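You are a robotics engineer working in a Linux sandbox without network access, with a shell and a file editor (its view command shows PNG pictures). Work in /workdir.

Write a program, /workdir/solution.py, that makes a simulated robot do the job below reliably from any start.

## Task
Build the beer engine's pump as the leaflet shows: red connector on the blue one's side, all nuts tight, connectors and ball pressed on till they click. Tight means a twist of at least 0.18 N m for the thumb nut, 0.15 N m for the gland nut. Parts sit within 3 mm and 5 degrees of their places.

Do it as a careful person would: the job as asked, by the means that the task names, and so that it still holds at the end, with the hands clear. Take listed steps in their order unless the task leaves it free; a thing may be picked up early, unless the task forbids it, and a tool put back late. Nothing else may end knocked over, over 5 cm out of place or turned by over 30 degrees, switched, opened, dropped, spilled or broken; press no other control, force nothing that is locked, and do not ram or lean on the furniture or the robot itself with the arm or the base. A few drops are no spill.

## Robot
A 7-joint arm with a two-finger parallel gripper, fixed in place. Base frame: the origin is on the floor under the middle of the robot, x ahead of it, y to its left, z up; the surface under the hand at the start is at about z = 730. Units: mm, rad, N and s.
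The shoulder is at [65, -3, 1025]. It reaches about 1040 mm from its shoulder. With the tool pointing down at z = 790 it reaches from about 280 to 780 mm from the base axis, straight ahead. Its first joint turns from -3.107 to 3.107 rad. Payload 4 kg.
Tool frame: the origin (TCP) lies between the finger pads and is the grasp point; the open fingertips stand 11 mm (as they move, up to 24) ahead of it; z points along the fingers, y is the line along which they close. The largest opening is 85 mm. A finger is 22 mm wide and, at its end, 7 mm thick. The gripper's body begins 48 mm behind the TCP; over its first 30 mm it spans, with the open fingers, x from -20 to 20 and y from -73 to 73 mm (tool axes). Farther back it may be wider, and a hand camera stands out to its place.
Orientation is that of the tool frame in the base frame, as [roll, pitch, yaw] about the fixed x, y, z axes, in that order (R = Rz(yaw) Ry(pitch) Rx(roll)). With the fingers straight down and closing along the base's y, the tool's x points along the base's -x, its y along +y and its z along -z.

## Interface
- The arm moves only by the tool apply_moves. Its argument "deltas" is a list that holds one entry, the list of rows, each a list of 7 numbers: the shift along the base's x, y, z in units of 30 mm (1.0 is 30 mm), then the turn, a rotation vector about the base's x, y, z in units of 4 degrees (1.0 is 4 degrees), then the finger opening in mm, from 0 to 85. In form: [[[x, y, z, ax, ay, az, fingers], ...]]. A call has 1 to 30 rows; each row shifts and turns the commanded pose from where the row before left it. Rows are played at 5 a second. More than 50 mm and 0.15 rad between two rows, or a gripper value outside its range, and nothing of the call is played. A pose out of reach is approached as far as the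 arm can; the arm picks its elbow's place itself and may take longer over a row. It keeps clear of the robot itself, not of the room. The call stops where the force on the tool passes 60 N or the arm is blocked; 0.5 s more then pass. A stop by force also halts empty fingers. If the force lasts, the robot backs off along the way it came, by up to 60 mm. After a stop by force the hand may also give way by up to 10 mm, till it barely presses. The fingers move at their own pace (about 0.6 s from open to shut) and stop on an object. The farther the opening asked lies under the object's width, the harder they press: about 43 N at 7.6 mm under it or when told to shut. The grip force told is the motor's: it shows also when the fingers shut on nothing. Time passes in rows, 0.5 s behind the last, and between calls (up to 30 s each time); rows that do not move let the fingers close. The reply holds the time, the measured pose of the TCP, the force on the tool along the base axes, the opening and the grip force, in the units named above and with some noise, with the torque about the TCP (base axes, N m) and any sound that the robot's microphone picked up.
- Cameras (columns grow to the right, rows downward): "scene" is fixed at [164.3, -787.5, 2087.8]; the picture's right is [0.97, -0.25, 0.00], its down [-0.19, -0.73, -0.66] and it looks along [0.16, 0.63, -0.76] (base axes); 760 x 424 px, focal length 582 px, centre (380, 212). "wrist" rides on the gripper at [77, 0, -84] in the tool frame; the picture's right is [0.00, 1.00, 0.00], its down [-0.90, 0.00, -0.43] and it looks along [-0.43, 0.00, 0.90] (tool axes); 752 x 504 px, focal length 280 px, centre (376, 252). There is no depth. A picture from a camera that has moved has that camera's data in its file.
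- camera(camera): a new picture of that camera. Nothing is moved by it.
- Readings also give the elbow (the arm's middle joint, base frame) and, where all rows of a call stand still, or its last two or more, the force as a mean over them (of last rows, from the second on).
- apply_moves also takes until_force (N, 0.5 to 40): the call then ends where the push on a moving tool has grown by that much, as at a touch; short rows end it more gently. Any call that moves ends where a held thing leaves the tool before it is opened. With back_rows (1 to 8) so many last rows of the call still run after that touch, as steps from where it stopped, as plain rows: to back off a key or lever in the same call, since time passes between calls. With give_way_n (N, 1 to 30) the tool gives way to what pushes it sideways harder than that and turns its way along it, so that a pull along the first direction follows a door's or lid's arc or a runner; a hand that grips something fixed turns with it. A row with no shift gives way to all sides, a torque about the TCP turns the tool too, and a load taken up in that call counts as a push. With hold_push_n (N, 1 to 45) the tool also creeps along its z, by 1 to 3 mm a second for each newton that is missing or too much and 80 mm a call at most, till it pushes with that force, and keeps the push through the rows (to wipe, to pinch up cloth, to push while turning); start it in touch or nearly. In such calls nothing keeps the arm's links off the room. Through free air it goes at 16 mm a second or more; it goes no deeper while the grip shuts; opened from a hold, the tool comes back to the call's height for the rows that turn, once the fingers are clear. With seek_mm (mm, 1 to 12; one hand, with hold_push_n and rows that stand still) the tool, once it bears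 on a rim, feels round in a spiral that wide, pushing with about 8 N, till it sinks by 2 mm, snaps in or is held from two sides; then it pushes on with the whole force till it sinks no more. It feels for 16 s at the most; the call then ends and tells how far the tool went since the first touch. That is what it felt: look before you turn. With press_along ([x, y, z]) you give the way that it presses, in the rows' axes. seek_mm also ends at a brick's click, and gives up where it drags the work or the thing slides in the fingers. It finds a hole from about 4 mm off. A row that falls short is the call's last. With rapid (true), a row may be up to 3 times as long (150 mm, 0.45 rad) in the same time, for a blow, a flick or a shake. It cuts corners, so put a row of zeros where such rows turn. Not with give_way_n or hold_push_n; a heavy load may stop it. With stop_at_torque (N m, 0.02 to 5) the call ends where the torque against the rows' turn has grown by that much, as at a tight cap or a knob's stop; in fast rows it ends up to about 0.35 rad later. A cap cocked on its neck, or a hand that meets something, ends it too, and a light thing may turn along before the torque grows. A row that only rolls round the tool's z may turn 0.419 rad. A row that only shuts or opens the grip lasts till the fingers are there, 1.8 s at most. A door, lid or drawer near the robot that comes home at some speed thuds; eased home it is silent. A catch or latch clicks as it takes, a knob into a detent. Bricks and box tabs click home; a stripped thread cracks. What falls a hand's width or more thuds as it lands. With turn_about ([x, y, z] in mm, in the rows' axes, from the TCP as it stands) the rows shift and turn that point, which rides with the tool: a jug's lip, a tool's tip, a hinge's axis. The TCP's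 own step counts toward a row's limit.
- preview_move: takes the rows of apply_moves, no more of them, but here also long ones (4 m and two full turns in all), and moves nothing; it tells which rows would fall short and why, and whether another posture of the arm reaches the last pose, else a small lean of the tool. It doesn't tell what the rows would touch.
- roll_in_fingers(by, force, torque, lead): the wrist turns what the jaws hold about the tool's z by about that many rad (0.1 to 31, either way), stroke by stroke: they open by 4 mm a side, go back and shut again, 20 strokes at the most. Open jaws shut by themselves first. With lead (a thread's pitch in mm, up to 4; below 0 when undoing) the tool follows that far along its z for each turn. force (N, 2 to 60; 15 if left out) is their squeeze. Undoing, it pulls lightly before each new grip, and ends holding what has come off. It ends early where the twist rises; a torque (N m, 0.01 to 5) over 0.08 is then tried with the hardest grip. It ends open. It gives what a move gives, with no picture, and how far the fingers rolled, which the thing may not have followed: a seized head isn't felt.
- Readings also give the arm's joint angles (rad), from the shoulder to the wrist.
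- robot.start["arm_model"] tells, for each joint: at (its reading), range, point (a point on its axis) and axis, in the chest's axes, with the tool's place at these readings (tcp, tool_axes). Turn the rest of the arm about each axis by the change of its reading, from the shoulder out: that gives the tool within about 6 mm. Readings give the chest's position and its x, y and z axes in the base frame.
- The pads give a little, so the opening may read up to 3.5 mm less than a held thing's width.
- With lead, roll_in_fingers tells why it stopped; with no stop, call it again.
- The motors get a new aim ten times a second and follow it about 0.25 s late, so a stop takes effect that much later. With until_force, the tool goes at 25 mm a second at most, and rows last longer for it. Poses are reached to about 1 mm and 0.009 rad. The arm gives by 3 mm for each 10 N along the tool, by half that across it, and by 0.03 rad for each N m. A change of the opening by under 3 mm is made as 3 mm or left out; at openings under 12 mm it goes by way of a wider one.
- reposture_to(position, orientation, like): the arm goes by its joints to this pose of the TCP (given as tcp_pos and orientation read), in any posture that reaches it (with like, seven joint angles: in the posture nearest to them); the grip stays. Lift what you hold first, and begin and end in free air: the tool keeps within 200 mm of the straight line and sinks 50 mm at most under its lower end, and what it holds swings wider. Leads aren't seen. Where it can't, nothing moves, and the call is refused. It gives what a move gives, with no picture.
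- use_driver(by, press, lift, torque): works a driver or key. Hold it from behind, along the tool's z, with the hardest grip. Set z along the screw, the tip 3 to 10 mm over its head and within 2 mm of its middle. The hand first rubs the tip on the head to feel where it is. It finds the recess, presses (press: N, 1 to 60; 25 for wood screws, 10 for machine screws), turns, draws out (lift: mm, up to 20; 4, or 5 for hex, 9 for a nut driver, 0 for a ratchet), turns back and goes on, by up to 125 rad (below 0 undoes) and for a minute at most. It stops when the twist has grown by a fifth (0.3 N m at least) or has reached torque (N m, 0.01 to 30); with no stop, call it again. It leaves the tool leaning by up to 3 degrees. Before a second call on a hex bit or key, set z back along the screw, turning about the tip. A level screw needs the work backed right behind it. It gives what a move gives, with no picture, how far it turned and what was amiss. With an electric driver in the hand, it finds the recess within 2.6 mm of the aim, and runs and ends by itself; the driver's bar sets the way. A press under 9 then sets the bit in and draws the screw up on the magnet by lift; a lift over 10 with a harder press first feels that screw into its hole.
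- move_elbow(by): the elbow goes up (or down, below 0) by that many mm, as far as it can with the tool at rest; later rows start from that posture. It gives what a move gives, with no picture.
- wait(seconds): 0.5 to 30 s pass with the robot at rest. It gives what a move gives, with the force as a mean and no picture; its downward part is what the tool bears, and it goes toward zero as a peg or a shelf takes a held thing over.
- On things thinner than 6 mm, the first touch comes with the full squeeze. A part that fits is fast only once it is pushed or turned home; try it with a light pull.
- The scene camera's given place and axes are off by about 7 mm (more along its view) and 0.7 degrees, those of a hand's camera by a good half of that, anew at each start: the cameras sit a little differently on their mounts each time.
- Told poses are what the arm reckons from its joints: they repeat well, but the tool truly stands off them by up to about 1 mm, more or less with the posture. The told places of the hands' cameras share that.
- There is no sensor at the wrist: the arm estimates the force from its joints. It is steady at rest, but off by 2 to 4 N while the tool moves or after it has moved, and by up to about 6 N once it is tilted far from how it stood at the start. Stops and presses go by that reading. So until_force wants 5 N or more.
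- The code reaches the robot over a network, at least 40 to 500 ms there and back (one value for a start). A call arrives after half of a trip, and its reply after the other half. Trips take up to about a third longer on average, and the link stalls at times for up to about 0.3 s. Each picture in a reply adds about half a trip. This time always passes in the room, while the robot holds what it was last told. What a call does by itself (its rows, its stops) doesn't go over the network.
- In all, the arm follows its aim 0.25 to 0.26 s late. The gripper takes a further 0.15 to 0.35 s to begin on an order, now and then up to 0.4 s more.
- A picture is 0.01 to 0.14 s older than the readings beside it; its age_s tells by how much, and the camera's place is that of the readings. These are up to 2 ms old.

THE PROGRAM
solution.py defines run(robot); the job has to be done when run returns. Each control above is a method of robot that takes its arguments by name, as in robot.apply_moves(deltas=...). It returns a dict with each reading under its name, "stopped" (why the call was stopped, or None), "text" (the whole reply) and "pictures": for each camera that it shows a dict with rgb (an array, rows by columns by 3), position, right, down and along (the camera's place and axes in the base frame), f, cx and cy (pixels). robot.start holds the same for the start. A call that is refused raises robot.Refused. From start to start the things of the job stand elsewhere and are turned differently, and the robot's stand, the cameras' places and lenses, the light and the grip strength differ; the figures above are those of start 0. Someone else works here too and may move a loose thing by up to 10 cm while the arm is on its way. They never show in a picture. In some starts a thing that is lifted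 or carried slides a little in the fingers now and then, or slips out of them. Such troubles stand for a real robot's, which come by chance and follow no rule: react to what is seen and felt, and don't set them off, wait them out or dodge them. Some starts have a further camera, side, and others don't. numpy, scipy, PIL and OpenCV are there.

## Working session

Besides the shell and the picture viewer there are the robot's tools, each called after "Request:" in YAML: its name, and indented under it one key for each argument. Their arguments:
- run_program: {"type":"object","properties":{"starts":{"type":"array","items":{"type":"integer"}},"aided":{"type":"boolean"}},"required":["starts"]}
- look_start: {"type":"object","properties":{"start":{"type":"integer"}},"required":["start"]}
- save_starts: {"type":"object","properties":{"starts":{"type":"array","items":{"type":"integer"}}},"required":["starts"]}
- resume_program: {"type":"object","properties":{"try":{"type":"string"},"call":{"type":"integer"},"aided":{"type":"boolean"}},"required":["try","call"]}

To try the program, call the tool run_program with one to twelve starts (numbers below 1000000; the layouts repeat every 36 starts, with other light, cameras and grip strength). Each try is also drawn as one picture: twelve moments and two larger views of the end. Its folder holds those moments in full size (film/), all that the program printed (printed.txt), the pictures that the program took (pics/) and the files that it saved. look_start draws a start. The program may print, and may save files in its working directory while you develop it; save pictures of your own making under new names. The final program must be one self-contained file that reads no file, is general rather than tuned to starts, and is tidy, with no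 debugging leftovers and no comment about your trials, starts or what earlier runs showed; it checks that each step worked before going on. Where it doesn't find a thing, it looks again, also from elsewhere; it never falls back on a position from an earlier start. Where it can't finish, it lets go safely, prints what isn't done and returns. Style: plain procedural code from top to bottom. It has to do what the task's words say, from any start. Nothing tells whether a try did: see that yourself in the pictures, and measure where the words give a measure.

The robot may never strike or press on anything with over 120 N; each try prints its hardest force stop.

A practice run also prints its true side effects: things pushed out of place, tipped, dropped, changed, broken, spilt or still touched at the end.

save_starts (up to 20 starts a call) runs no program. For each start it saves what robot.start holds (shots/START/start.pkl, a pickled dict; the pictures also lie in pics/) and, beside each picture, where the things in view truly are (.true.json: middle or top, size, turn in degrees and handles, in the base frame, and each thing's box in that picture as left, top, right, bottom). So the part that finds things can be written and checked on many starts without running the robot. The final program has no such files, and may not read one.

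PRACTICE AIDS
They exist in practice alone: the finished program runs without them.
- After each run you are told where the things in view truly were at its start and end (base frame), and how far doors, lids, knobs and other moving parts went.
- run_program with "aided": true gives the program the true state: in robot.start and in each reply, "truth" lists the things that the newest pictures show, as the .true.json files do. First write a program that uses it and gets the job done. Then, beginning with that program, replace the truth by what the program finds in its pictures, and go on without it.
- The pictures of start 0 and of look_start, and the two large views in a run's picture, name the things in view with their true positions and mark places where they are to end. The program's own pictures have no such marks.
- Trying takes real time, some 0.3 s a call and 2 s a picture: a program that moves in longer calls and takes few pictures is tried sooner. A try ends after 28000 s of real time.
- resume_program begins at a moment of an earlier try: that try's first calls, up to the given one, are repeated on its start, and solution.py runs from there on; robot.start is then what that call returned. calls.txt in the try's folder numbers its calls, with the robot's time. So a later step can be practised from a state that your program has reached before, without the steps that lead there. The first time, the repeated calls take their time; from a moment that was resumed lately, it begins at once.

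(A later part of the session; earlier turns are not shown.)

```bash
cd /workdir; cat src/d_search.py
```

```text
# ---------------------------------------------------------------- finding things

def kind_of(name):
    return name.rstrip(" 1234")


def tint(light):
    return np.stack([light[..., 0] - light[..., 1], light[..., 2] - light[..., 1], light.mean(-1)], -1)


def likeness(tints, kind):
    colour = np.array(COLOURS[kind], np.float32)
    alike = np.exp(-0.5 * (((tints - room["tint"] - colour[:3]) / colour[3:]) ** 2).sum(-1))
    glaring = kind in ("paper", "base", "piston", "top block", "thumb nut")
    return np.maximum(alike, np.float32(0.7 * glaring) * (tints[..., 2] > np.log(240)))


def cells(middle, span, size, height):
    steps = np.arange(-span, span + 1, size)
    return np.stack(np.meshgrid(middle[0] + steps, middle[1] + steps, [TABLE + height]), -1)[:, :, 0].astype(np.float32)


def tints_at(views, points):
    """The colour that the views show at these points, near views counting most; far off where none shows it."""
    total, weights = np.zeros(points.shape, np.float32), np.full(points.shape[:-1], 1e-9, np.float32)
    for view in views:
        pixels = project(view, points)
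        weight = read(view["clear"], pixels) * (300 / np.linalg.norm(points - view["eye"], axis=-1)) ** 5
        total += read(view["light"], pixels) * weight[..., None]
        weights += weight
    return tint(total / weights[..., None])


def best_views(views, p, count):
    """The views that show a point best."""
    seen = [view for view in views if in_sight(view, p + np.array([[8, 0, 0], [-8, 0, 0], [0, 8, 0], [0, -8, 0]])).all()]
    return sorted(seen, key=lambda view: np.linalg.norm(view["eye"] - p))[:count]


def agreement(views, shape, p, R, shifts, screens=()):
    """For each shift of a placed shape, how well the grain of the pictures runs along its edges."""
    total, count = np.zeros(len(shifts)), 1e-9
    for view in views:
        points, along = edges_in(view, shape, p, R, screens, 4.0)
        if len(points):
            placed = points @ R.T + p
            n = across(view, placed, along @ R.T)[1]
            grain = read(view["grain"], project(view, placed + shifts[:, None]))
            total += grain[..., 0] @ (n[:, 0] ** 2 - n[:, 1] ** 2) + grain[..., 1] @ (2 * n[:, 0] * n[:, 1])
            count += len(points)
    return total / count


def paint(views, kind, p, R):
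    """How well the pictures show a part's colour at this pose."""
    inner, outer, height = FACES[kind]
    points = np.array([r * heading(a) + UP * height for a in np.arange(0, 6.28, 0.3) for r in np.linspace(inner, outer, 3)])
    points = points @ R.T + p
    shares = []
    for view in views:
        seen = points[in_sight(view, points)]
        if len(seen) > 8:
            shares.append(likeness(tint(read(view["light"], project(view, seen))), kind).mean())
    return np.mean(shares) if shares else 0.0


def resting(kind, spot, yaw, lying):
    """The pose of a part that stands or lies on the table at a spot."""
    spot = np.array([spot[0], spot[1], TABLE])
    if not lying:
        return spot, about_z(yaw)
    tilt, height, middle = LYING[kind]
    R = about_z(yaw) @ turn([0, tilt, 0])
    return spot + UP * height - R[:, 2] * middle, R


def refit(kind, p, R, views, slack=4.0):
    """Fits a part on the table anew. Gives its pose and how sure that is."""
    turns = 0.1 if kind in ("base", "top block") or R[2, 2] < 0.7 else 0
    p, R, share = fit(SHAPES[kind], p, R, views, [slack, slack, 0, 0, 0, turns])
    if kind == "top block":
        R = max((R @ about_z(quarter * np.pi / 2) for quarter in range(4)),
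                key=lambda Q: agreement(views, [NIPPLE], p, Q, np.zeros((1, 3)))[0])
    return p, R, share * min(1.0, 0.1 + 2.5 * paint(views, kind, p, R))


def sure_enough(kind, sure):
    return sure > {"barrel": 0.33, "ball": 0.5}.get(kind, 0.42)


def search(name, views, middle, span, layers=None):
    """Where the views show this part within span of middle. Gives its pose and how sure that is."""
    kind = kind_of(name)
    inner, outer, height = FACES[kind]
    height = 10 if height < 15 or kind in LYING else 20
    layers = {} if layers is None else layers
    if height not in layers:
        layers[height] = tints_at(views, cells(middle, span, 2.5, height))
    grid = cells(middle, span, 2.5, 0)
    big = kind in ("base", "top block")
    out = np.linalg.norm(cells([0, 0], 125 if big else 50, 2.5, 0)[..., :2], axis=2)
    face, around = (out >= inner - 1) & (out <= outer + 1), abs(out - (2.3 * outer if big else outer + 16)) < 4
    score = cv2.filter2D(likeness(layers[height], kind), -1, face / face.sum() - around / around.sum())
    score *= np.sqrt(np.maximum(cv2.filter2D(likeness(layers[height], "bench"), -1, around / around.sum()), 0))
    score *= cv2.fillConvexPoly(np.zeros(score.shape, np.uint8), ((room["outline"] - grid[0, 0, :2]) / 2.5).astype(np.int32), 1)
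    shifts = cells([0, 0], 18 if big else 10, 3 if big else 2, -TABLE).reshape(-1, 3)
    taken, found = obstacles(name), [(None, None, 0.0)]
    while len(found) < 7 and score.max() > 0.02 and found[-1][2] < 0.66:
        row, col = np.unravel_index(score.argmax(), score.shape)
        cv2.circle(score, (int(col), int(row)), int(max(outer, 16) / 2.5), 0.0, -1)
        spot = grid[row, col].astype(float)
        if gap_to(spot[None], taken) < 3:
            continue
        near = best_views(views, spot + UP * height, 4)
        poses = [resting(kind, spot, yaw, False) for yaw in (np.arange(0, 6.28, 0.12) if big else [0])]
        poses += [resting(kind, spot, yaw, True) for yaw in np.arange(0, 6.28, 0.26) if kind in LYING]
        scores = np.array([agreement(near[:3], SHAPES[kind], p, R, shifts) for p, R in poses])
        fits = [refit(kind, poses[i][0] + shifts[scores[i].argmax()], poses[i][1], near)
                for i in np.argsort(-scores.max(1))[:5]]
        found.append(max(fits, key=lambda one: one[2]))
    return max(found, key=lambda one: one[2])


def learn_bench(views):
    """The bench top's colour is the commonest one in front of the robot."""
    points = np.array([polar(a, r, TABLE) for a in np.arange(-0.1, 1.0, 0.03) for r in range(380, 680, 15)])
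    tints = tints_at(views, points)
    alike = (abs(tints[:, None] - tints) < [0.02, 0.02, 0.2]).all(2)
    room["tint"] = np.median(tints[alike[alike.sum(1).argmax()]], 0)


def map_room(views):
    """Finds the bench's outline, and the leaflet and the carton on it."""
    grid = cells([600, 200], 800, 5, 0)
    tints = tints_at(views, grid)
    bench = cv2.morphologyEx((likeness(tints, "bench") > 0.3).astype(np.uint8), cv2.MORPH_OPEN, np.ones((3, 3)))
    _, labels = cv2.connectedComponents(bench)
    ahead = labels[(bench > 0) & (np.linalg.norm(grid[..., :2] - [450, 200], axis=2) < 250)]
    bench = labels == np.bincount(ahead).argmax()
    hull = cv2.convexHull(cv2.findNonZero(bench.astype(np.uint8)))
    inside = cv2.fillConvexPoly(np.zeros(bench.shape, np.uint8), hull, 1)
    room["outline"] = np.ascontiguousarray(grid[hull[:, 0, 1], hull[:, 0, 0], :2])
    paper = likeness(tints, "paper").astype(np.float32)
    offsets = cells([0, 0], 260, 5, 0)
    best = (0.0,)
    for yaw in np.arange(-0.6, 1.6, 0.02):
        deep, side = offsets @ heading(yaw), abs(offsets @ heading(yaw + np.pi / 2))
        sheet = (deep > 0) & (deep < 30) & (side < 210)
        front = (deep > -22) & (deep < -4) & (side < 210) | (deep > -22) & (deep < 8) & (side > 222) & (side < 255)
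        score = (cv2.filter2D(paper * inside, -1, sheet / sheet.sum())
                 * cv2.filter2D(bench.astype(np.float32), -1, front / front.sum()))
        if score.max() > best[0]:
            best = (score.max(), grid.reshape(-1, 3)[score.argmax()], yaw)
    room["columns"] = []
    if best[0] > 0.35:
        _, foot, yaw = best
        room["columns"] = [column(foot + heading(yaw) * (deep + 100), 2 * deep + 30, 0, (103, 222), yaw)
                           for deep in range(0, 135, 15)]
    brown = cv2.morphologyEx((likeness(tints, "carton") > 0.3).astype(np.uint8), cv2.MORPH_OPEN, np.ones((9, 9)))
    count, labels = cv2.connectedComponents(brown)
    for label in range(1, count):
        if (cv2.erode(inside, np.ones((5, 5))) * (labels == label)).sum() > 30:
            middle, size, degrees = cv2.minAreaRect(np.ascontiguousarray(grid[labels == label][:, :2]))
            room["columns"].append(column(middle, 105, 8, np.array(size) / 2, np.radians(degrees)))
```

```bash
cd /workdir; cat src/e_handling.py
```

```text
# ---------------------------------------------------------------- what stands where

def on_pump(x, y, height):
    return pump["p"] + pump["R"] @ [x, y, height]


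def pump_parts():
    """The base and the fitted parts, each as kind, place and axes."""
    if "p" not in pump:
        return []
    return [("base", pump["p"], pump["R"])] + [(kind_of(name), on_pump(*place), pump["R"])
                                               for name, place in pump["fitted"].items()]


def columns_of(kind, p, R):
    columns = []
    for what, *size in SHAPES[kind]:
        if what == "slab":
            top = p + R @ [np.mean(size[0:2]), np.mean(size[2:4]), size[5] + 1.5]
            half = (size[1] - size[0]) / 2, (size[3] - size[2]) / 2
            columns.append(column(top, top[2] - TABLE, 0.5, half, np.arctan2(R[1, 0], R[0, 0])))
        elif what == "globe":
            middle = p + R[:, 2] * size[1]
            columns.append(column(middle, middle[2] - TABLE + size[0], size[0]))
        elif what != "rim":
            radius, low, high, x, y = size
            a, b = p + R @ [x, y, low], p + R @ [x, y, high]
            if R[2, 2] > 0.7:
                columns.append(column(b, b[2] - TABLE + 2, radius + 0.3))
            else:
                columns.append(column((a + b) / 2, max(a[2], b[2]) - TABLE + radius, 0, ((high - low) / 2, radius),
                                      np.arctan2(R[1, 2], R[0, 2])))
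    return columns


def obstacles(but=None):
    parts = pump_parts() if but != "base" else []
    parts += [(kind_of(name), *pose) for name, pose in things.items() if name not in (but, arm["held"], "base")]
    return room["columns"] + [one for part in parts for one in columns_of(*part)]


def held_pose():
    t, Q = arm["hold"]
    return arm["p"] + arm["R"] @ t, arm["R"] @ Q


def load_points():
    """Points on the held part, in the tool frame."""
    if not arm["held"]:
        return np.zeros((0, 3))
    t, Q = arm["hold"]
    shape = SHAPES[kind_of(arm["held"])]
    return np.vstack([outline(shape, eye, 8)[0] for eye in (Q[2] * 500 + 1, -Q[2] * 500 + 1)]) @ Q.T + t


# ---------------------------------------------------------------- looking about

def viewpoint(target, distance, yaw, lean=0.0, back=0.23):
    """The pose from which the camera sees the target, back rad off the fingers' direction."""
    R = hand_axes(yaw, lean)
    return target - R @ [77 - distance * np.sin(back), 0, distance * np.cos(back) - 84], R


def look_from(poses, grip=None):
    """A view from each of these poses that can be taken up, raised where something stands in the way."""
    views = []
    for p, R in poses:
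        skin, columns = np.vstack([hand_points(85 if grip is None else grip), load_points()]) @ R.T, obstacles()
        p = next((q for q in (drawn_in(p, R, p[2] + up) for up in range(0, 300, 10))
                  if gap_to(skin + q, columns) > 20 and reachable(q, R)), None)
        if p is not None:
            try:
                travel(p, R, grip)
            except Trouble:
                if arm["held"] or np.linalg.norm(arm["force"]) > 25:
                    raise
            views.append(look())
    return views


def sweep():
    """Views of the whole bench from fairly near."""
    poses = []
    for r, lean, angles in ((660, 0.35, np.arange(1.6, -0.9, -0.3)), (430, 0.25, np.arange(-0.8, 1.6, 0.4))):
        poses += [(polar(a, r, TABLE + 240), hand_axes(a, lean)) for a in angles
                  if cv2.pointPolygonTest(room["outline"], tuple(polar(a, r + 40, 0)[:2]), False) > 0]
    return look_from(poses, 85)


def find(name):
    """Looks for a part round about its last place, then all over the bench."""
    views = []
    for span in (160, 700) if name in things else (700,):
        spot = things[name][0] if span < 700 else np.array([520.0, 200, TABLE])
        a, lean = bearing(spot), np.clip((distance_out(spot) - 550) / 500, 0, 0.6)
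        views += sweep() if span == 700 else look_from(
            [viewpoint(spot, 330, a + swing, lean) for swing in (-0.6, 0.6)], 85)
        p, R, sure = search(name, views, spot, span)
        if sure_enough(kind_of(name), sure):
            things[name] = p, R
            return
    raise Trouble("it is not to be found")


def confirm(name, views):
    """Fits a part anew to these views. Tells whether it still is about where it was."""
    kind = kind_of(name)
    p, R, sure = refit(kind, *things[name], views)
    if not sure_enough(kind, sure):
        p, R, sure = search(name, views, things[name][0], 130)
        if not sure_enough(kind, sure):
            find(name)
            return False
    same = np.linalg.norm(p - things[name][0]) < 4 and np.linalg.norm(R - things[name][1]) < 0.2
    things[name] = p, R
    return same


# ---------------------------------------------------------------- taking and setting down

ROUND = np.radians(np.arange(0, 360, 10))
FAR_LEANS = (0.0, 0.2, -0.2, 0.35, -0.35, 0.5, 0.62, 0.74, 0.85, 0.95)


def standing_hold(kind, lean, side=1):
    """Where a standing part's bottom lies in the tool frame when it is taken with this lean."""
    tip, _, _, width, beside = GRIPS[kind]
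    x = -np.clip(lean / 0.3, -1, 1) * 6.6
    up = np.array([np.sin(lean), 0, -np.cos(lean)])
    return np.array([x, side * beside, finger_reach(width)]) - up * (tip + (11 - abs(x)) * abs(np.sin(lean)))


def standing_grasps(kind, pose, lean, side=1):
    """Ways to take a standing part: the tool's pose, the opening before, the width held."""
    for yaw in ROUND + np.arctan2(pose[1][1, 0], pose[1][0, 0]):
        R = hand_axes(yaw, lean)
        yield pose[0] - R @ standing_hold(kind, lean, side), R, GRIPS[kind][1], GRIPS[kind][3]


def lying_grasp(kind, pose, lean, swing):
    """A way to take a lying part, the camera turned by swing from its top end: by its sides or by its ends."""
    p, A = pose
    by_ends = abs(np.sin(swing)) > 0.7
    length = 33 if kind == "ball" else 40
    width = length if by_ends else GRIPS[kind][3]
    point = p + A[:, 2] * (length / 2 if by_ends else 22.5 if kind == "ball" else 21)
    R = hand_axes(np.arctan2(A[1, 2], A[0, 2]) + swing, lean)
    x = -np.clip(lean / 0.6, -1, 1) * 5
    deep = (point[2] - TABLE - 1.2 - (11 - abs(x)) * abs(np.sin(lean))) / np.cos(lean)
    return point - R @ [x, 0, finger_reach(width) - deep], R, width + 18, width


def grasps(kind, pose, lean):
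    if pose[1][2, 2] > 0.7:
        return list(standing_grasps(kind, pose, lean))
    return [lying_grasp(kind, pose, lean, quarter * np.pi / 2 + off) for quarter in range(4) for off in (0, 0.25, -0.25)
            if not off or quarter % 2 == 0 and lean > 0.3]


def best_pose(choices, columns, headroom, least=2.0):
    """Of these choices (place, axes, opening, ...), the clearest one within reach, or None."""
    best, most = None, -np.inf
    for choice in choices:
        p, R, opening = choice[:3]
        if reachable(p, R) and reachable(p + UP * headroom, R):
            gap = hand_gap(p, R, opening, columns)
            worth = min(gap, 12) - abs(joints_for(p, R)[0][6])
            if gap > least and worth > most:
                best, most = choice, worth
    return best


def best_grasp(name, pose, choices):
    kind = kind_of(name)
    own = [one for one in columns_of(kind, *pose) if kind in ("base", "top block")
           and one[3] > 1 and np.hypot(one[0] - pose[0][0], one[1] - pose[0][1]) > 9]
    return best_pose(choices, obstacles(name) + own, 65 if kind in ("barrel", "piston") else 40)


def any_grasp(name):
    for lean in FAR_LEANS:
        grasp = best_grasp(name, things[name], grasps(kind_of(name), things[name], lean))
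        if grasp:
            return grasp
    return None


def check_hold(view):
    """Measures how the held part sits in the fingers; it may have slid or be gone."""
    name, (p, R) = arm["held"], held_pose()
    kind = kind_of(name)
    shape, spin = SHAPES[kind], 0.03 * (kind == "top block")
    firm = fit(shape, p, R, [view], [1.2, 1.2, 0, 0.002, 0.002, spin], reaches=(3, 2, 1.2, 1))
    shifts = np.array([[x, 0, z] for x in range(-10, 11) for z in range(-10, 11)]) @ arm["R"].T
    pads = arm["p"] + arm["R"][:, 2] * 18
    tipped = [(pads + T @ (p - pads), T @ R) for T in (turn(arm["R"][:, 1] * a) for a in np.arange(-0.32, 0.33, 0.08))]
    scores = np.array([agreement([view], shape, q, Q, shifts) for q, Q in tipped])
    i, j = np.unravel_index(scores.argmax(), scores.shape)
    slid = fit(shape, tipped[i][0] + shifts[j], tipped[i][1], [view], [2, 2, 2, 0.04, 0.04, spin], reaches=(3, 2, 1.2, 1))
    p, R, share = slid if slid[2] > firm[2] + 0.15 else firm
    if arm["width"] < arm["held width"] - 4 or arm["grip"] > 0 and paint([view], kind, p, R) < 0.05:
        things[name], arm["held"] = resting(kind, p, 0, False), None
        raise Trouble("it slipped out of the fingers")
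    arm["hold"] = (p - arm["p"]) @ arm["R"], arm["R"].T @ R


def take(name, choose):
    """Looks at a part, grips it by the grasp that choose() gives, and lifts it. False where there is no grasp."""
    kind = kind_of(name)
    for _ in range(6):
        grasp = choose()
        if grasp is None:
            return False
        p, R, opening, width = grasp
        t, Q = (things[name][0] - p) @ R, R.T @ things[name][1]
        views = look_from([(p - R[:, 2] * 125, R)], opening)
        if not confirm(name, views):
            continue
        over = max(one[2] for one in columns_of(kind, *things[name])) + finger_reach(opening) + 16 - p[2]
        travel(drawn_in(things[name][0] - R @ t, R, p[2] + min(over, 60)), R)
        views.append(look())
        if not (confirm(name, views[-1:]) and confirm(name, views)):
            continue
        R = things[name][1] @ Q.T
        p = things[name][0] - R @ t
        if move(p + UP * 3, R, step=10, until_force=12):
            rise(40)
            continue
        settle(p + UP * 3, R)
        shift(-UP * 3)
        if GRIPS[kind][2]:
            set_grip(GRIPS[kind][2] + 7)
        set_grip(GRIPS[kind][2])
        pause()
        if abs(arm["width"] - width) > 4:
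            set_grip(opening)
            rise(40)
            continue
        arm["held"], arm["held width"], arm["opening"] = name, arm["width"], opening
        middle = (things[name][0] - arm["p"]) @ arm["R"]
        arm["hold"] = np.array([middle[0], t[1], middle[2]]), Q
        if kind != "base":
            shift(UP * 20, step=7)
            check_hold(look())
        return True
    raise Trouble("it could not be gripped")


def hand_for(p, R):
    """The tool's pose that gives the held part this pose."""
    t, Q = arm["hold"]
    return p - R @ Q.T @ t, R @ Q.T


def levelled(Q):
    """Part axes, z upright, for a tool that holds the part as Q and has its camera toward the base's x."""
    A = hand_axes(0, np.arctan2(Q[0, 2], -Q[2, 2])) @ Q
    return turn(np.cross(A[:, 2], UP)) @ A


def let_go(opening, by=40):
    arm["held"] = None
    set_grip(opening)
    rise(by)


def free_spots(name, near):
    """Places on the bench with room round them, the better ones first."""
    columns = obstacles(name) + room["kept free"]
    size = max(one[3] + np.hypot(one[4], one[5]) for one in columns_of(kind_of(name), *things[name]))
    ranked = []
    for spot in (polar(a, r, TABLE) for r in range(380, 661, 20) for a in np.arange(-0.7, 1.5, 20 / r)):
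        if cv2.pointPolygonTest(room["outline"], (spot[0], spot[1]), True) > size + 45:
            space = min(gap_to(spot[None], [one], 200) - 0.4 * (one[2] - TABLE) for one in columns) - size
            if space > 10:
                ranked.append((min(space, 70) - np.linalg.norm(spot - near) / 25 - abs(distance_out(spot) - 540) / 12, spot))
    return [spot for _, spot in sorted(ranked, key=lambda one: -one[0])]


def set_down(axes, suits=lambda pose: True):
    """Sets the held part on a free spot, with one of these axes(spot), in a pose that suits."""
    name = arm["held"]
    kind, columns = kind_of(name), obstacles()
    for spot in free_spots(name, things[name][0])[:120]:
        choices = []
        for A in axes(spot):
            pose = (spot, A) if A[2, 2] > 0.7 else (spot + UP * LYING[kind][1] - A[:, 2] * LYING[kind][2], A)
            choices.append((*hand_for(*pose), arm["opening"], pose))
        choice = best_pose(choices, columns, 45, 4.0)
        if choice and suits(choice[3]):
            break
    else:
        return False
    p, R, opening, pose = choice
    travel(p + UP * 20, R)
    move(p + UP * 5, step=8, until_force=8) or shift(-UP * 6, step=1.5, until_force=6)
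    things[name] = pose
    let_go(opening)
    return True


def as_held(spot):
    """The held part's axes as they were on the bench, turned every way."""
    A = things[arm["held"]][1]
    A = levelled(arm["hold"][1]) if A[2, 2] > 0.7 else A
    return [about_z(yaw) @ A for yaw in ROUND]


def move_aside(name, suits=lambda pose: True):
    """Takes a part in any way and sets it where it suits, or at least nearer to hand."""
    if not take(name, lambda: any_grasp(name)):
        raise Trouble("the hand cannot get at it")
    if not (set_down(as_held, suits) or set_down(as_held)):
        raise Trouble("there is no room to set it down")


def raising_grasp(name, pose):
    """A slanting grasp from over a lying part's top end, from which it can be stood up."""
    choices = [lying_grasp(kind_of(name), pose, 0.9, np.pi), lying_grasp(kind_of(name), pose, -0.68, 0)]
    return best_grasp(name, pose, choices)


def stand_up(name):
    """Stands a lying part on its open end."""
    def top_to_robot(spot):
        A = things[name][1]
        return [about_z(bearing(spot) + np.pi + off - np.arctan2(A[1, 2], A[0, 2])) @ A for off in (0, 0.3, -0.3)]

    for _ in range(6):
        if things[name][1][2, 2] > 0.7:
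            return
        if take(name, lambda: raising_grasp(name, things[name]) if things[name][1][2, 2] < 0.7 else None):
            upright = levelled(arm["hold"][1])
            done = set_down(lambda spot: [about_z(yaw) @ upright for yaw in ROUND])
        elif take(name, lambda: any_grasp(name)):
            done = set_down(top_to_robot, lambda pose: raising_grasp(name, pose)) or set_down(as_held)
        else:
            raise Trouble("the hand cannot get at it")
        if not done:
            raise Trouble("there is no room to set it down")
    raise Trouble("it could not be stood up")


def take_standing(name, lean, side=1, suits=lambda grasp: True):
    """Takes a part upright with this lean; first stands it up or brings it nearer where that is needed."""
    def grasp_at(pose):
        choices = [one for one in standing_grasps(kind_of(name), pose, lean, side) if suits((pose, one))]
        return best_grasp(name, pose, choices) if pose[1][2, 2] > 0.7 else None

    if name not in things:
        find(name)
    for _ in range(4):
        stand_up(name)
        if take(name, lambda: grasp_at(things[name])):
            return
        if things[name][1][2, 2] > 0.7:
            move_aside(name, grasp_at)
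    raise Trouble("no grasp for it was found")
```

```bash
cd /workdir; cat src/f_steps.py
```

```text
# ---------------------------------------------------------------- the pump

# The leaflet's steps: the part, its spot on the pump, the height at which its bottom meets the pump,
# and the height at which it ends.
STEPS = [("foot valve", (0, 0), 41, 26), ("bottom seal", (0, 0), 42, 26), ("barrel", (0, 0), 54, 34),
         ("piston", (0, 0), 130, 41), ("flap valve", (0, 0), 201, 63), ("top seal", (0, 0), 130, 123),
         ("top block", (0, 0), 201, 123.5)]
STEPS += [(f"thumb nut {n + 1}", STUDS[corner], 156, 144) for n, corner in enumerate((0, 2, 1, 3))]
STEPS += [("gland seal", (0, 0), 201, 158), ("gland nut", (0, 0), 201, 150), ("blue connector", INLET, 38, 26),
          ("red connector", OUTLET, 156, 144), ("ball", (0, 0), 201, 188)]
ROD_END = [rod(5, 125, 146.3), rod(3.5, 146.3, 157.5)]
TWIST = 0.3


def screens(but=None):
    """The placed shapes that may hide something of the pump."""
    parts = pump_parts() + ([(kind_of(arm["held"]), *held_pose())] if arm["held"] else [])
    return [(SHAPES[kind], p, R) for kind, p, R in parts if kind not in ("base", but)]


def refit_pump(views, slack=4.0):
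    """Fits the base anew to these views. Gives how far it has shifted, or None where it does not show."""
    p, R, share = fit(SHAPES["base"], pump["p"], pump["R"], views, [slack, slack, 0, 0, 0, slack / 100], screens())
    if share < 0.4:
        return None
    moved = np.linalg.norm(p - pump["p"]) + 60 * np.linalg.norm(R - pump["R"])
    pump["p"], pump["R"] = p, R
    return moved


def inspect(height):
    """Looks at the pump from two sides and takes its place from that; searches for it if it has been moved."""
    for distance in (190, 330, 420):
        a, grip = bearing(pump["p"]), None if arm["held"] else 60
        pump["views"] = look_from([viewpoint(on_pump(0, 0, height), distance, a + swing, 0, 0.33)
                                   for swing in sorted((-0.9, 0.9), key=lambda s: abs(wrap(a + s - yaw_of(arm["R"]))))], grip)
        if refit_pump(pump["views"]) is not None:
            return
        shifts = cells([0, 0], 120, 3, -TABLE).reshape(-1, 3)
        turned = [about_z(a) @ pump["R"] for a in np.arange(-0.6, 0.61, 0.1)]
        scores = np.array([agreement(pump["views"], SHAPES["base"], pump["p"], R, shifts, screens()) for R in turned])
        i, j = np.unravel_index(scores.argmax(), scores.shape)
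        before = pump["p"], pump["R"]
        pump["p"], pump["R"] = pump["p"] + shifts[j], turned[i]
        if refit_pump(pump["views"]) is not None:
            return
        pump["p"], pump["R"] = before
    raise Trouble("the pump is not to be seen")


def survey():
    """Finds the bench, the base and the parts, and trims the camera's mount on the base."""
    rise(max(1090 - arm["p"][2], 1))
    change_posture(polar(-0.45, 420, 1090), hand_axes(-0.45, 0.3))
    ring = [-0.45, 0, 0.45, 0.9, 1.35]
    views = look_from([(polar(a, 400, 1040), hand_axes(a, 0.5)) for a in ring]
                      + [(polar(a, 580, 1045), hand_axes(a, 0.65)) for a in ring[::-1]], 85)
    learn_bench(views)
    map_room(views)
    p, R, sure = search("base", views, [520, 200], 550)
    if sure < 0.36:
        views += sweep()
        p, R, sure = search("base", views, [520, 200], 550)
        if sure < 0.36:
            raise Trouble("the pump's base is not to be found")
    pump["p"], pump["R"] = p, R
    poses = [viewpoint(p + UP * 40, distance, bearing(p) + swing, lean) for swing, lean, distance in (
        (-2.6, 0, 380), (-1.57, 0, 300), (-0.7, 0.5, 370), (0, 0, 300), (0.7, 0.5, 330), (1.57, 0, 300), (2.6, 0, 320))]
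    close = look_from([(np.array([*q[:2], max(q[2], TABLE + 215)]), Q) for q, Q in poses], 85)
    for tries_left in (1, 0):
        trim = arm["trim"]
        p, R, share = fit(SHAPES["base"], p, R, close, [10, 10, 0, 0, 0, 0.1], reaches=(8, 6, 4, 3, 2, 1.5, 1.2, 1), trim=True)
        if share > 0.55:
            break
        if not tries_left:
            raise Trouble("the pump's base does not keep its place")
        arm["trim"] = trim
        inspect(40)
        close = look_from([(q + pump["p"] - p, Q) for q, Q in poses], 85)
        p, R = pump["p"], pump["R"]
    pump["p"], pump["R"], pump["views"] = p, R, close
    views = [aim_camera(view, arm["trim"]) for view in views + close]
    map_room(views)
    names = sorted((step[0] for step in STEPS), key=lambda name: name in ("barrel", "ball"))
    for more_views in (list, sweep):
        if len(things) < len(names):
            views, layers = views + more_views(), {}
            for name in (name for name in names if name not in things):
                p, R, sure = search(name, views, [520, 200], 700, layers)
                if sure_enough(kind_of(name), sure):
                    things[name] = p, R


def within_reach(p, R):
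    """Whether the hand can work on a pump that stands so."""
    a, tab = bearing(p), np.arctan2(R[1, 0], R[0, 0]) - np.pi / 2
    poses = [(p + UP * 310, hand_axes(a))] + [(p + R @ [*stud, 222], hand_axes(a)) for stud in STUDS]
    blue = any(reachable(p + R @ [*INLET, 115], hand_axes(tab + off, -0.15)) for off in (0, 0.3, -0.3))
    return blue and all(reachable(*pose) for pose in poses)


def draw_base_nearer():
    """Where the base stands too far off, slides it nearer by as little as will do."""
    for _ in range(3):
        p, R = pump["p"], pump["R"]
        if within_reach(p, R):
            return
        choices = []
        for far, off, spin in np.ndindex(15, 7, 5):
            q, Q = p - (far + 1) * 10 * heading(bearing(p) + (off - 3) * 0.25), about_z((spin - 2) * 0.15) @ R
            if within_reach(q + 5 * heading(bearing(q)), Q):
                swept = [columns_of("base", (p + q) / 2, R)[0], columns_of("base", q, Q)[0]]
                rim_points = outline(SHAPES["base"][:1], UP * 999, 8)[0] @ Q.T + q
                blocking = [name for name, pose in things.items() if gap_to(
                    outline(SHAPES[kind_of(name)], pose[1][2] * 999 + 1, 8)[0] @ pose[1].T * [1, 1, 0] + pose[0] * [1, 1, 0]
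                    + UP * TABLE, swept) < 14]
                if gap_to(rim_points, room["columns"]) > 10:
                    choices.append((10 * far + 8 * abs(spin - 2) + 12 * len(blocking), q, Q, blocking))
        _, q, Q, blocking = min(choices, key=lambda one: one[0])
        room["kept free"] = columns_of("base", q, Q)
        for name in blocking:
            move_aside(name)
        room["kept free"] = []
        things["base"] = p, R
        gripped = take("base", lambda: any_grasp("base"))
        p, R = things.pop("base")
        if not gripped:
            raise Trouble("the hand cannot get at the base")
        arm["held"] = None
        move(*hand_for(q, Q), step=4)
        pump["p"], pump["R"] = held_pose()
        let_go(arm["opening"], 150)
        inspect(40)


# ---------------------------------------------------------------- fitting a part

def fitting_poses(kind, t, A, point, spins=None):
    """Tool poses that set a part, held with its bottom at t and the axes A, upright on a point of the pump."""
    if kind == "top block":
        axes = [pump["R"]]
    else:
        axes = [about_z(yaw) @ pump["R"] @ levelled(A) for yaw in ROUND]
    opening = GRIPS[kind][3] + (8 if kind in ("bottom seal", "top seal") else 12)
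    return [(point - B @ A.T @ t, B @ A.T, opening) for B in axes]


def best_fitting(kind, t, A, spot, entry, seat):
    """The tool's pose at the part's deepest point, with the hand turned clear of the pump."""
    point = on_pump(*spot, 158 if kind == "flap valve" else seat)
    tips = point[2] + GRIPS[kind][0]
    columns = [one for one in obstacles() if np.hypot(one[0] - point[0], one[1] - point[1]) > 5 or one[4]
               or one[2] > tips + 12 and kind == "top seal"]
    headroom = max(entry, 201 * (kind == "top seal")) + 25 - (point[2] - TABLE)
    return best_pose(fitting_poses(kind, t, A, point), columns, headroom, -0.5)


def take_to_fit(name, spot, entry, seat):
    """Takes a part with the least lean that lets the hand fit it."""
    kind = kind_of(name)
    leans = {"top seal": (0.45, 0.5, 0.4, 0.55, 0.6), "blue connector": (-0.15, -0.2, -0.1, 0)}.get(kind, (0, 0.15, 0.3))
    if kind == "top block":
        return take_standing(name, 0, suits=lambda both: best_fitting(
            kind, standing_hold(kind, 0), both[1][1].T @ both[0][1], spot, entry, seat))
    for lean in leans:
        if best_fitting(kind, standing_hold(kind, lean), hand_axes(0, lean).T, spot, entry, seat):
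            return take_standing(name, lean)
    raise Trouble("the hand has no room at the pump")


def sight(kind, spot, views):
    """Where the pictures show the thing that this part goes on or into, in the pump's own x and y."""
    if kind in ("piston", "top seal"):
        owner, shape, offset = "barrel", SHAPES["barrel"], (0, 0)
    elif kind == "red connector":
        owner, shape, offset = "top block", [NIPPLE], OUTLET
    elif kind == "thumb nut":
        owner, shape, offset = "base", [rod(2.5, 144, 154.8, *spot)], spot
    elif kind == "blue connector":
        owner, shape, offset = "base", [rod(4.6, 24.6, 36, *spot)], spot
    elif "piston" in pump["fitted"]:
        owner, shape, offset = "piston", ROD_END, (0, 0)
    else:
        owner, shape, offset = "base", [rod(20.2, 24.6, 38.4), rim(9.1, 38.4)], (0, 0)
    before = on_pump(*pump["fitted"].get(owner, (0, 0, 0)))
    p, _, share = fit(shape, before, pump["R"], views, [1.5, 1.5, 0, 0, 0, 0], screens(owner))
    place = ((p if share > 0.3 else before) - pump["p"]) @ pump["R"]
    if owner != "base":
        pump["fitted"][owner] = place
    return place[:2] + offset


def height_held():
    return held_pose()[0][2] - TABLE


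def hold_at(xy, height, step=12.0):
    """Sets the held part upright over a spot of the pump, its bottom at this height."""
    A = held_pose()[1]
    A = pump["R"] if arm["held"] == "top block" else turn(np.cross(A[:, 2], UP)) @ A
    p, R = hand_for(on_pump(*xy, height), A)
    if move(p, R, step=step, until_force=10):
        return False
    settle(p, R, arm["hold"][0])
    return True


def lower(height, force=7, step=3.0):
    """Lowers the held part till its bottom is at this height or it meets something."""
    shift(UP * (height - height_held()), step=step, until_force=force)
    return height_held()


def bring(name, spot, entry, seat):
    """Carries the held part over its spot and measures both. Gives the spot as it is seen."""
    kind = kind_of(name)
    for _ in range(3):
        pose = best_fitting(kind, *arm["hold"], spot, entry, seat)
        if pose is None:
            raise Trouble("the hand has no room at the pump")
        over = max(entry + 25, 165 if entry < 60 and spot == (0, 0) else 0, 215 * (kind == "top seal"))
        travel(drawn_in(pose[0], pose[1], TABLE + over - (pose[1] @ arm["hold"][0])[2]), pose[1])
        view = look()
        check_hold(view)
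        before = pump["p"], pump["R"]
        moved = refit_pump([view])
        pump["p"], pump["R"] = before
        if kind == "top block" or moved is not None and moved < 4:
            break
        inspect(entry)
    views = pump["views"] + [view]
    xy = sight(kind, spot, views)
    if over > entry + 25:
        hold_at(xy, entry + 22, 20)
        views.append(look())
        check_hold(views[-1])
        xy = sight(kind, spot, views)
    return xy


def feel_in(xy, start, aim, enough, force=7):
    """Lowers the held part from start toward aim; where it stops above enough, tries again a little to each side."""
    for n in range(14):
        off = min(0.8 * np.ceil(n / 6), 2.0) * heading(n * 1.1)[:2]
        if hold_at(xy + off, start) and lower(aim, force) < enough:
            return xy + off
        stuck = height_held()
        shift(UP * 4, step=4)
        start = min(start, stuck + 3)
        if n % 3 == 0:
            check_hold(look())
    raise Trouble("it does not go on")


def screw_tight(lead):
    """Turns the nut between the fingers till its twist has risen."""
    for _ in range(5):
        reply = note(arm["robot"].roll_in_fingers(by=31, force=15, torque=TWIST, lead=lead), True)
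        arm["grip"] = min(arm["width"], 85.0)
        if "twist" in reply["text"]:
            return
    raise Trouble("it does not get tight")


def press(forces):
    """Presses down, harder each time, till a click is heard."""
    for force in forces:
        play([(arm["aim p"], arm["aim R"])] * 6, hold_push_n=force, press_along=[0, 0, -1])
        if "heard" in arm["reply"]["text"]:
            return True
    return False


def seated(name, xy, seat):
    """Looks where a fitted part has come to rest, and notes that. Tells whether it sits right."""
    kind = kind_of(name)
    pump["fitted"][name] = np.array([*xy, seat])
    inspect(min(seat + max(one[2] - TABLE for one in columns_of(kind, UP * TABLE, np.eye(3))), 170))
    p, R, share = fit(SHAPES[kind], on_pump(*xy, seat), pump["R"], pump["views"], [2, 2, 4, 0.08, 0.08, 0.02], screens(kind))
    place = (p - pump["p"]) @ pump["R"]
    if share > 0.3:
        pump["fitted"][name] = np.array([*place[:2], seat])
    return True


def fit_part(name, spot, entry, seat):
    kind = kind_of(name)
    take_to_fit(name, spot, entry, seat)
    xy = bring(name, spot, entry, seat)
    opening = min(GRIPS[kind][3] + (8 if kind in ("bottom seal", "top seal") else 12), 85)
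    if kind == "flap valve":
        feel_in(xy, entry + 3, 160, 163, 6)
    elif kind == "top block":
        feel_in(xy, entry + 3, 153, 156, 8)
        xy = feel_in(np.zeros(2), 153, seat - 4, seat + 8, 10)
    elif kind in ("thumb nut", "gland nut"):
        xy = feel_in(xy, entry + 3, seat, seat + 9, 6)
        screw_tight(1.0 if kind == "thumb nut" else 1.5)
        opening = arm["grip"]
    elif kind in LYING:
        xy = feel_in(xy, entry + 3, seat, entry - 3.5, 8)
        if not press((18, 25, 30)):
            raise Trouble("it did not click")
        shift(UP * np.clip(0.25 * arm["force"][2], 0, 9))
    else:
        xy = feel_in(xy, entry + 3, seat - 3, seat + 3)
    del things[name]
    let_go(opening, 25)
    seated(name, xy, seat)


def make_safe():
    """After a mishap: gets the hand clear and sets down what it holds."""
    rise(30)
    if arm["held"]:
        set_down(as_held)


def run(robot):
    arm.update(robot=robot, held=None, grip=85.0, trim=np.zeros(6))
    pump["fitted"] = {}
    room.update({"columns": [], "kept free": []})
    note(robot.start, True)
    survey()
    draw_base_nearer()
    for step in STEPS:
        for attempt in range(3):
            try:
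                fit_part(*step)
                break
            except Trouble as trouble:
                print(f"{step[0]}: {trouble}")
                make_safe()
        else:
            break
    rise(100)
```

```bash
cd /workdir; cat dev/mock.py; echo ------; cat dev/vt.py; echo -----; cat dev/util.py; cat dev/s1.py; ls runs | tail -30; cat solution.py | tail -80
```

```text
"""Kinematic stand-in for the robot, to catch slips of the pen before a real try."""
import sys,json,glob,pickle,numpy as np,runpy
from scipy.spatial.transform import Rotation as Rot
class Robot:
    class Refused(Exception): pass
    def __init__(s,st,M):
        s.M=M; s.start=pickle.load(open(f'/workdir/shots/{st}/start.pkl','rb')); s.p=np.array(s.start['tcp_pos']); s.R=Rot.from_euler('xyz',s.start['orientation']).as_matrix(); s.w=85; s.t=0
        T={}
        for f in glob.glob(f'/workdir/shots/{st}/pics/*.true.json'):
            for t in json.load(open(f))['things']: T[t['name'],tuple(t['centre'])]=t
        s.start['truth']=s.T=list(T.values())
    def rep(s):
        q,d=s.M['joints_for'](s.p,s.R)
        return dict(s.start,time=s.t,tcp_pos=list(s.p),orientation=list(Rot.from_matrix(s.R).as_euler('xyz')),gripper_width=s.w,**{'joint angles':list(q)},elbow=[0,0,2000])
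    def apply_moves(s,deltas,**k):
        assert 1<=len(deltas[0])<=30
        for r in deltas[0]:
            assert np.linalg.norm(r[:3])*30<=50 and np.radians(np.linalg.norm(r[3:6])*4)<=.15 and 0<=r[6]<=85,r
            s.p=s.p+np.array(r[:3])*30; s.R=Rot.from_rotvec(np.radians(r[3:6])*4).as_matrix()@s.R; s.w=r[6]; s.t+=.2
        s.t+=.7; return s.rep()
    def wait(s,seconds): s.t+=seconds; return s.rep()
    def reposture_to(s,position,orientation,like): s.p=np.array(position); s.R=Rot.from_euler('xyz',orientation).as_matrix(); return s.rep()
    def camera(s,camera): return dict(truth=s.T,pictures=s.start['pictures'])
if __name__=='__main__':
    import os,time; os.chdir('/tmp'); so=sys.stdout
    for st in sys.argv[1:]:
        M=runpy.run_path('/workdir/solution.py'); r=Robot(int(st),M); t=time.time(); M['run'](r); sys.stdout=so; print(st,r.t,time.time()-t); print(open('/tmp/out.txt').read()[-1500:])
------
import sys,os,json,glob,pickle,time,re; sys.path.insert(0,'/workdir/dev')
import numpy as np,cv2
from util import load,sheet
for f in sorted(glob.glob('/workdir/src/[a-d]_*.py')): exec(compile(open(f).read(),f,'exec'),globals())
np.set_printoptions(precision=2,suppress=True,linewidth=170)
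arm['trim']=np.zeros(6)
NAME={'pump base':'base','pump barrel':'barrel','rod ball':'ball','inlet connector':'blue connector','outlet connector':'red connector'}
def runlog(d):
    L=json.load(open(d+'/log.json'))['log']; f=[x for x in sorted(glob.glob(d+'/pics/*.png'),key=lambda x:int(os.path.basename(x).split('_')[0])) if not os.path.basename(x).startswith('000')]
    f=f[-len(L):]; return [dict(file=a,tag=l[0],cam=l[1],p=np.array(l[2]),R=Rotation.from_euler('xyz',l[3]).as_matrix(),w=l[4],truth=l[6] if len(l)>6 else None) for a,l in zip(f,L)]
def V(e): return make_view(load(e['file']),e['p'],e['R'],e['w'])
def truepose(t):
    n=NAME.get(t['name'],t['name']); y=np.radians(t['yaw']); c=np.array(t['centre'])
    if n=='base': return np.array([*c[:2],730])+about_z(y)@[0,18.5,0],about_z(y)
    if t['tilt']>60:
        R=about_z(y)@turn([np.radians(t['tilt']),0,0]); return c-R[:,2]*t['size'][2]/2,R
    return np.array([*c[:2],(t['foot_top_z'][0]+t['foot_top_z'][1]-t['size'][2])/2]),about_z(y)
def alltruth(L):
    T={}
    for e in L:
        for t in e['truth'] or []: T.setdefault((NAME.get(t['name'],t['name']),tuple(t['centre']) if t['name']=='thumb nut' else 0),t)
    return [(k[0],t) for k,t in T.items()]
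def draw(view,items,S=4,pad=10,size=None,tag='',gamma=.75):
    P=[];
    for shape,p,R in items:
        pts,_=edges_in(view,shape,p,R,gap=2.5); P.append(project(view,pts@R.T+p))
    A=np.vstack(P)
    if len(A)==0: A=np.array([[376,252.]])
    lo=np.maximum(A.min(0)-pad,0).astype(int); hi=np.minimum(A.max(0)+pad,[752,504]).astype(int)
    if size: S=size/(hi-lo).max()
    im=(255*(view['rgb'][lo[1]:hi[1],lo[0]:hi[0]]/255)**gamma).clip(0,255).astype(np.uint8); im=cv2.resize(im,None,fx=S,fy=S,interpolation=cv2.INTER_CUBIC)
    for u in (A-lo+.5)*S-.5: cv2.circle(im,(int(u[0]*16),int(u[1]*16)),8,(255,0,255),-1,cv2.LINE_AA,4)
    cv2.putText(im,tag,(2,11),0,.4,(255,255,0)); return im
-----
import json,numpy as np,cv2,glob
from PIL import Image
def load(f):
    d=json.load(open(f[:-4]+'.json')); d={k:(np.array(v) if isinstance(v,list) else v) for k,v in d.items()}
    d['rgb']=np.array(Image.open(f).convert('RGB')); return d
def proj(p,X):
    d=np.asarray(X,float)-p['position']; z=d@p['along']
    return np.stack([p['cx']+p['f']*(d@p['right'])/z,p['cy']+p['f']*(d@p['down'])/z],-1)
def rectify(p,o,u,v,a,b,s=3,gamma=1.0,grid=10):
    A,B=np.meshgrid(np.arange(a[0],a[1],1/s),np.arange(b[0],b[1],1/s))
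    uv=proj(p,np.asarray(o)+A[...,None]*np.asarray(u)+B[...,None]*np.asarray(v)).astype(np.float32)
    im=cv2.remap(p['rgb'],uv[...,0],uv[...,1],cv2.INTER_CUBIC)
    im=(255*(im/255.)**gamma).astype(np.uint8)
    if grid:
        ov=im.copy()
        for x in range(int(np.ceil(a[0]/grid))*grid,int(a[1]),grid):
            cv2.line(ov,(int((x-a[0])*s),0),(int((x-a[0])*s),im.shape[0]),(255,0,0) if x%(5*grid)==0 else (255,255,0),1)
        for y in range(int(np.ceil(b[0]/grid))*grid,int(b[1]),grid):
            cv2.line(ov,(0,int((y-b[0])*s)),(im.shape[1],int((y-b[0])*s)),(255,0,0) if y%(5*grid)==0 else (255,255,0),1)
        im=cv2.addWeighted(im,0.75,ov,0.25,0)
        for x in range(int(np.ceil(a[0]/grid/5))*grid*5,int(a[1]),grid*5): cv2.putText(im,str(x),(int((x-a[0])*s),12),0,0.4,(255,0,0))
        for y in range(int(np.ceil(b[0]/grid/5))*grid*5,int(b[1]),grid*5): cv2.putText(im,str(y),(0,int((y-b[0])*s)),0,0.4,(255,0,0))
    return im
def sheet(ims,cols,out='/tmp/a.png'):
    h=max(i.shape[0] for i in ims); w=max(i.shape[1] for i in ims); rows=-(-len(ims)//cols)
    W=np.zeros((h*rows,w*cols,3),np.uint8)
    for k,i in enumerate(ims):
        if i.ndim==2: i=np.dstack([i]*3)
        W[k//cols*h:k//cols*h+i.shape[0],k%cols*w:k%cols*w+i.shape[1]]=i
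    Image.fromarray(W).save(out)
from vt import *
d=sys.argv[1]; pat=sys.argv[2]; cols=int(sys.argv[3]); sc=float(sys.argv[4])
ims=[]
for e in runlog(d):
    if re.search(pat,e['tag']):
        im=load(e['file'])['rgb']; im=cv2.resize((255*(im/255.)**0.8).astype(np.uint8),None,fx=sc,fy=sc,interpolation=cv2.INTER_AREA); cv2.putText(im,os.path.basename(e['file'])[:4]+e['tag'],(3,12),0,.42,(255,0,255)); ims.append(im)
print(len(ims)); sheet(ims,cols)
007_start6
008_start6
009_start12
009_start13
009_start14
010_start10
010_start15
010_start3
010_start6
011_start10
011_start3
011_start6
012_start10
012_start3
013_start10
013_start3
014_start10
015_start10
016_start38
016_start40
016_start41
016_start45
016_start47
016_start52
016_start58
016_start60
016_start61
016_start65
016_start67
016_start71
STUDS=[(40,40),(-40,40),(-40,-40),(40,-40)]
def pump_columns():
    d=pump['fitted']; y=pump['yaw']
    C=[column(on_pump(0,-18.5,0),5,0,(75,78),y),column(pump['p'],26,0,(52,52),y),column(on_pump(0,-72,0),26,0,(16,21),y),column(on_pump(0,-77,0),38,5),column(pump['p'],41,21.3)]
    for s in STUDS: C+=[column(on_pump(*s,0),132,6),column(on_pump(*s,0),156,3)]
    if 'pump barrel' in d: C.append(column(pump['p'],129,25.5))
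    if 'piston' in d: C.append(column(pump['p'],200,5))
    if 'top block' in d: C+=[column(pump['p'],144,0,(52,52),y),column(pump['p'],157,12),column(on_pump(0,-40,0),157,5)]
    for i,s in enumerate(STUDS):
        if i<sum(kind(k)=='thumb nut' for k in d): C.append(column(on_pump(*s,0),159,13))
    if 'gland nut' in d: C.append(column(pump['p'],172,17.5))
    if 'rod ball' in d: C.append(column(pump['p'],225,10.5))
    if 'inlet connector' in d: C.append(column(on_pump(0,-77,0),66,9.5))
    if 'outlet connector' in d: C.append(column(on_pump(0,-40,0),186,9.5))
    return C
def obstacles(but=None):
    C=pump_columns()+leaf()
    for n,t in things.items():
        if n in pump['fitted'] or n==but or n==arm.get('held'): continue
        r,h=PARTS[kind(n)][:2]
        if t.get('upright'): r,h=10.5,40
        if n=='piston': C+=[column(t['p'],14,21),column(t['p'],160,5)]
        elif n=='top block': C+=[column(t['p'],23,0,(52,52),t['yaw']),column(t['p'],35,45)]
        else: C.append(column(t['p'],h,r))
    return C
def hold_for(n,lean,side=1,tip=None):
    r,h,t,op,g,w,off=PARTS[kind(n)]; t=t if tip is None else tip
    x=-np.clip(lean/0.3,-1,1)*6.6
    up=np.array([np.sin(lean),0,-np.cos(lean)])
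    return np.array([x,side*off,finger_reach(w)])-up*(t+(11-abs(x))*abs(np.sin(lean)))
def best_yaw(X,hold,lean,opening,cols,yaws,want,rise=30,enough=12):
    best=None
    for a in yaws:
        R=hand_axes(a,lean); p=X-R@hold
        if not (reachable(p,R) and reachable(p+UP*rise,R)): continue
        g=hand_gap(p,R,opening,cols); sc=min(g,enough)-1.0*abs(wrap(a-want))
        if best is None or sc>best[0]: best=(sc,g,a)
    return best
ALL=np.radians(np.arange(0,360,10))

def leaf():
    t=room.get('leaflet')
    if not t: return []
    y=np.radians(t['yaw']); n=about_z(y)@[0,1,0]; c=np.array(t['centre'])
    if n@(c-SHOULDER)<0: n=-n
    e=c-n*96.5
    return [column(e+n*(d+100),2*d+30,0,(210,100),y) for d in range(0,135,15)]
def load_points(): return np.zeros((0,3))
def view(target,dist,yaw,lean,row=190):
    R=hand_axes(yaw,lean); a=np.radians(25.6)+np.arctan((row-252)/280); ray=R@[-np.sin(a),0,np.cos(a)]
    p=target-ray*dist-R@[77,0,-84]; return drawn_in(p,R,p[2]),R
def run(robot):
    sys.stdout=open('out.txt','w',buffering=1); np.set_printoptions(precision=2,suppress=True)
    arm['robot']=robot; note(robot.start,True); arm['grip']=85.0; pump['fitted']=[]; truth(robot.start)
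    move([*arm['p'][:2],1090])
    print(change_posture(polar(-.45,420,1090),hand_axes(-.45,.3)))
    for a in (-.45,0,.45,.9,1.35):
        travel(polar(a,400,1040),hand_axes(a,.5)); pic('first')
    b=bearing(pump['p'])
    try:
        for da,lean,d in ((0,0,300),(1.57,0,280),(2.7,0,330),(-1.57,0,280),(-2.6,0,400),(-.7,.5,380),(0.7,.5,300)):
            p,R=view(pump['p']+UP*40,d,b+da,lean)
            if p[2]<TABLE+205: p=drawn_in(p,R,TABLE+205)
            if not reachable(p,R): print('unreach',da); continue
            travel(p,R); pic('base')
        for r,das in ((300,(-1.0,-.35,.35,1.0)),(490,(.9,.45,0,-.45,-.9)),(680,(-.7,-.35,0,.35,.7))):
            for da in das: travel(polar(b+da,r,990),hand_axes(b+da,.3)); pic('survey')
        for n in sorted(things,key=lambda n:-bearing(things[n]['p'])):
            X=things[n]['p'].copy(); X[2]=TABLE; r,h,t,op,g,w,off=PARTS[kind(n)]; arm['busy']=n
            for lean in (0,0.2,0.35,0.5,0.62,0.74,0.85):
                hold=hold_for(n,lean); bb=best_yaw(X,hold,lean,op,obstacles(n),ALL if lean==0 else bearing(X)+np.radians([0,-10,10,-20,20]),bearing(X),rise=60)
                if bb and bb[1]>4: break
            else: print('no grasp',n); continue
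            R=hand_axes(bb[2],lean); p=X-R@hold; print(n,distance_out(X),lean,bb)
            travel(drawn_in(p,R,p[2]+130),R,op); pic(n+' look')
            if np.linalg.norm(things[n]['p'][:2]-X[:2])>3: print('MOVED',n); continue
            q=drawn_in(p,R,p[2]+min(h-t,40)+20); move(q); pic(n+' hover')
            if np.linalg.norm(things[n]['p'][:2]-X[:2])>3: print('MOVED late',n)
    except Exception as e:
        import traceback; traceback.print_exc(file=sys.stdout)
```

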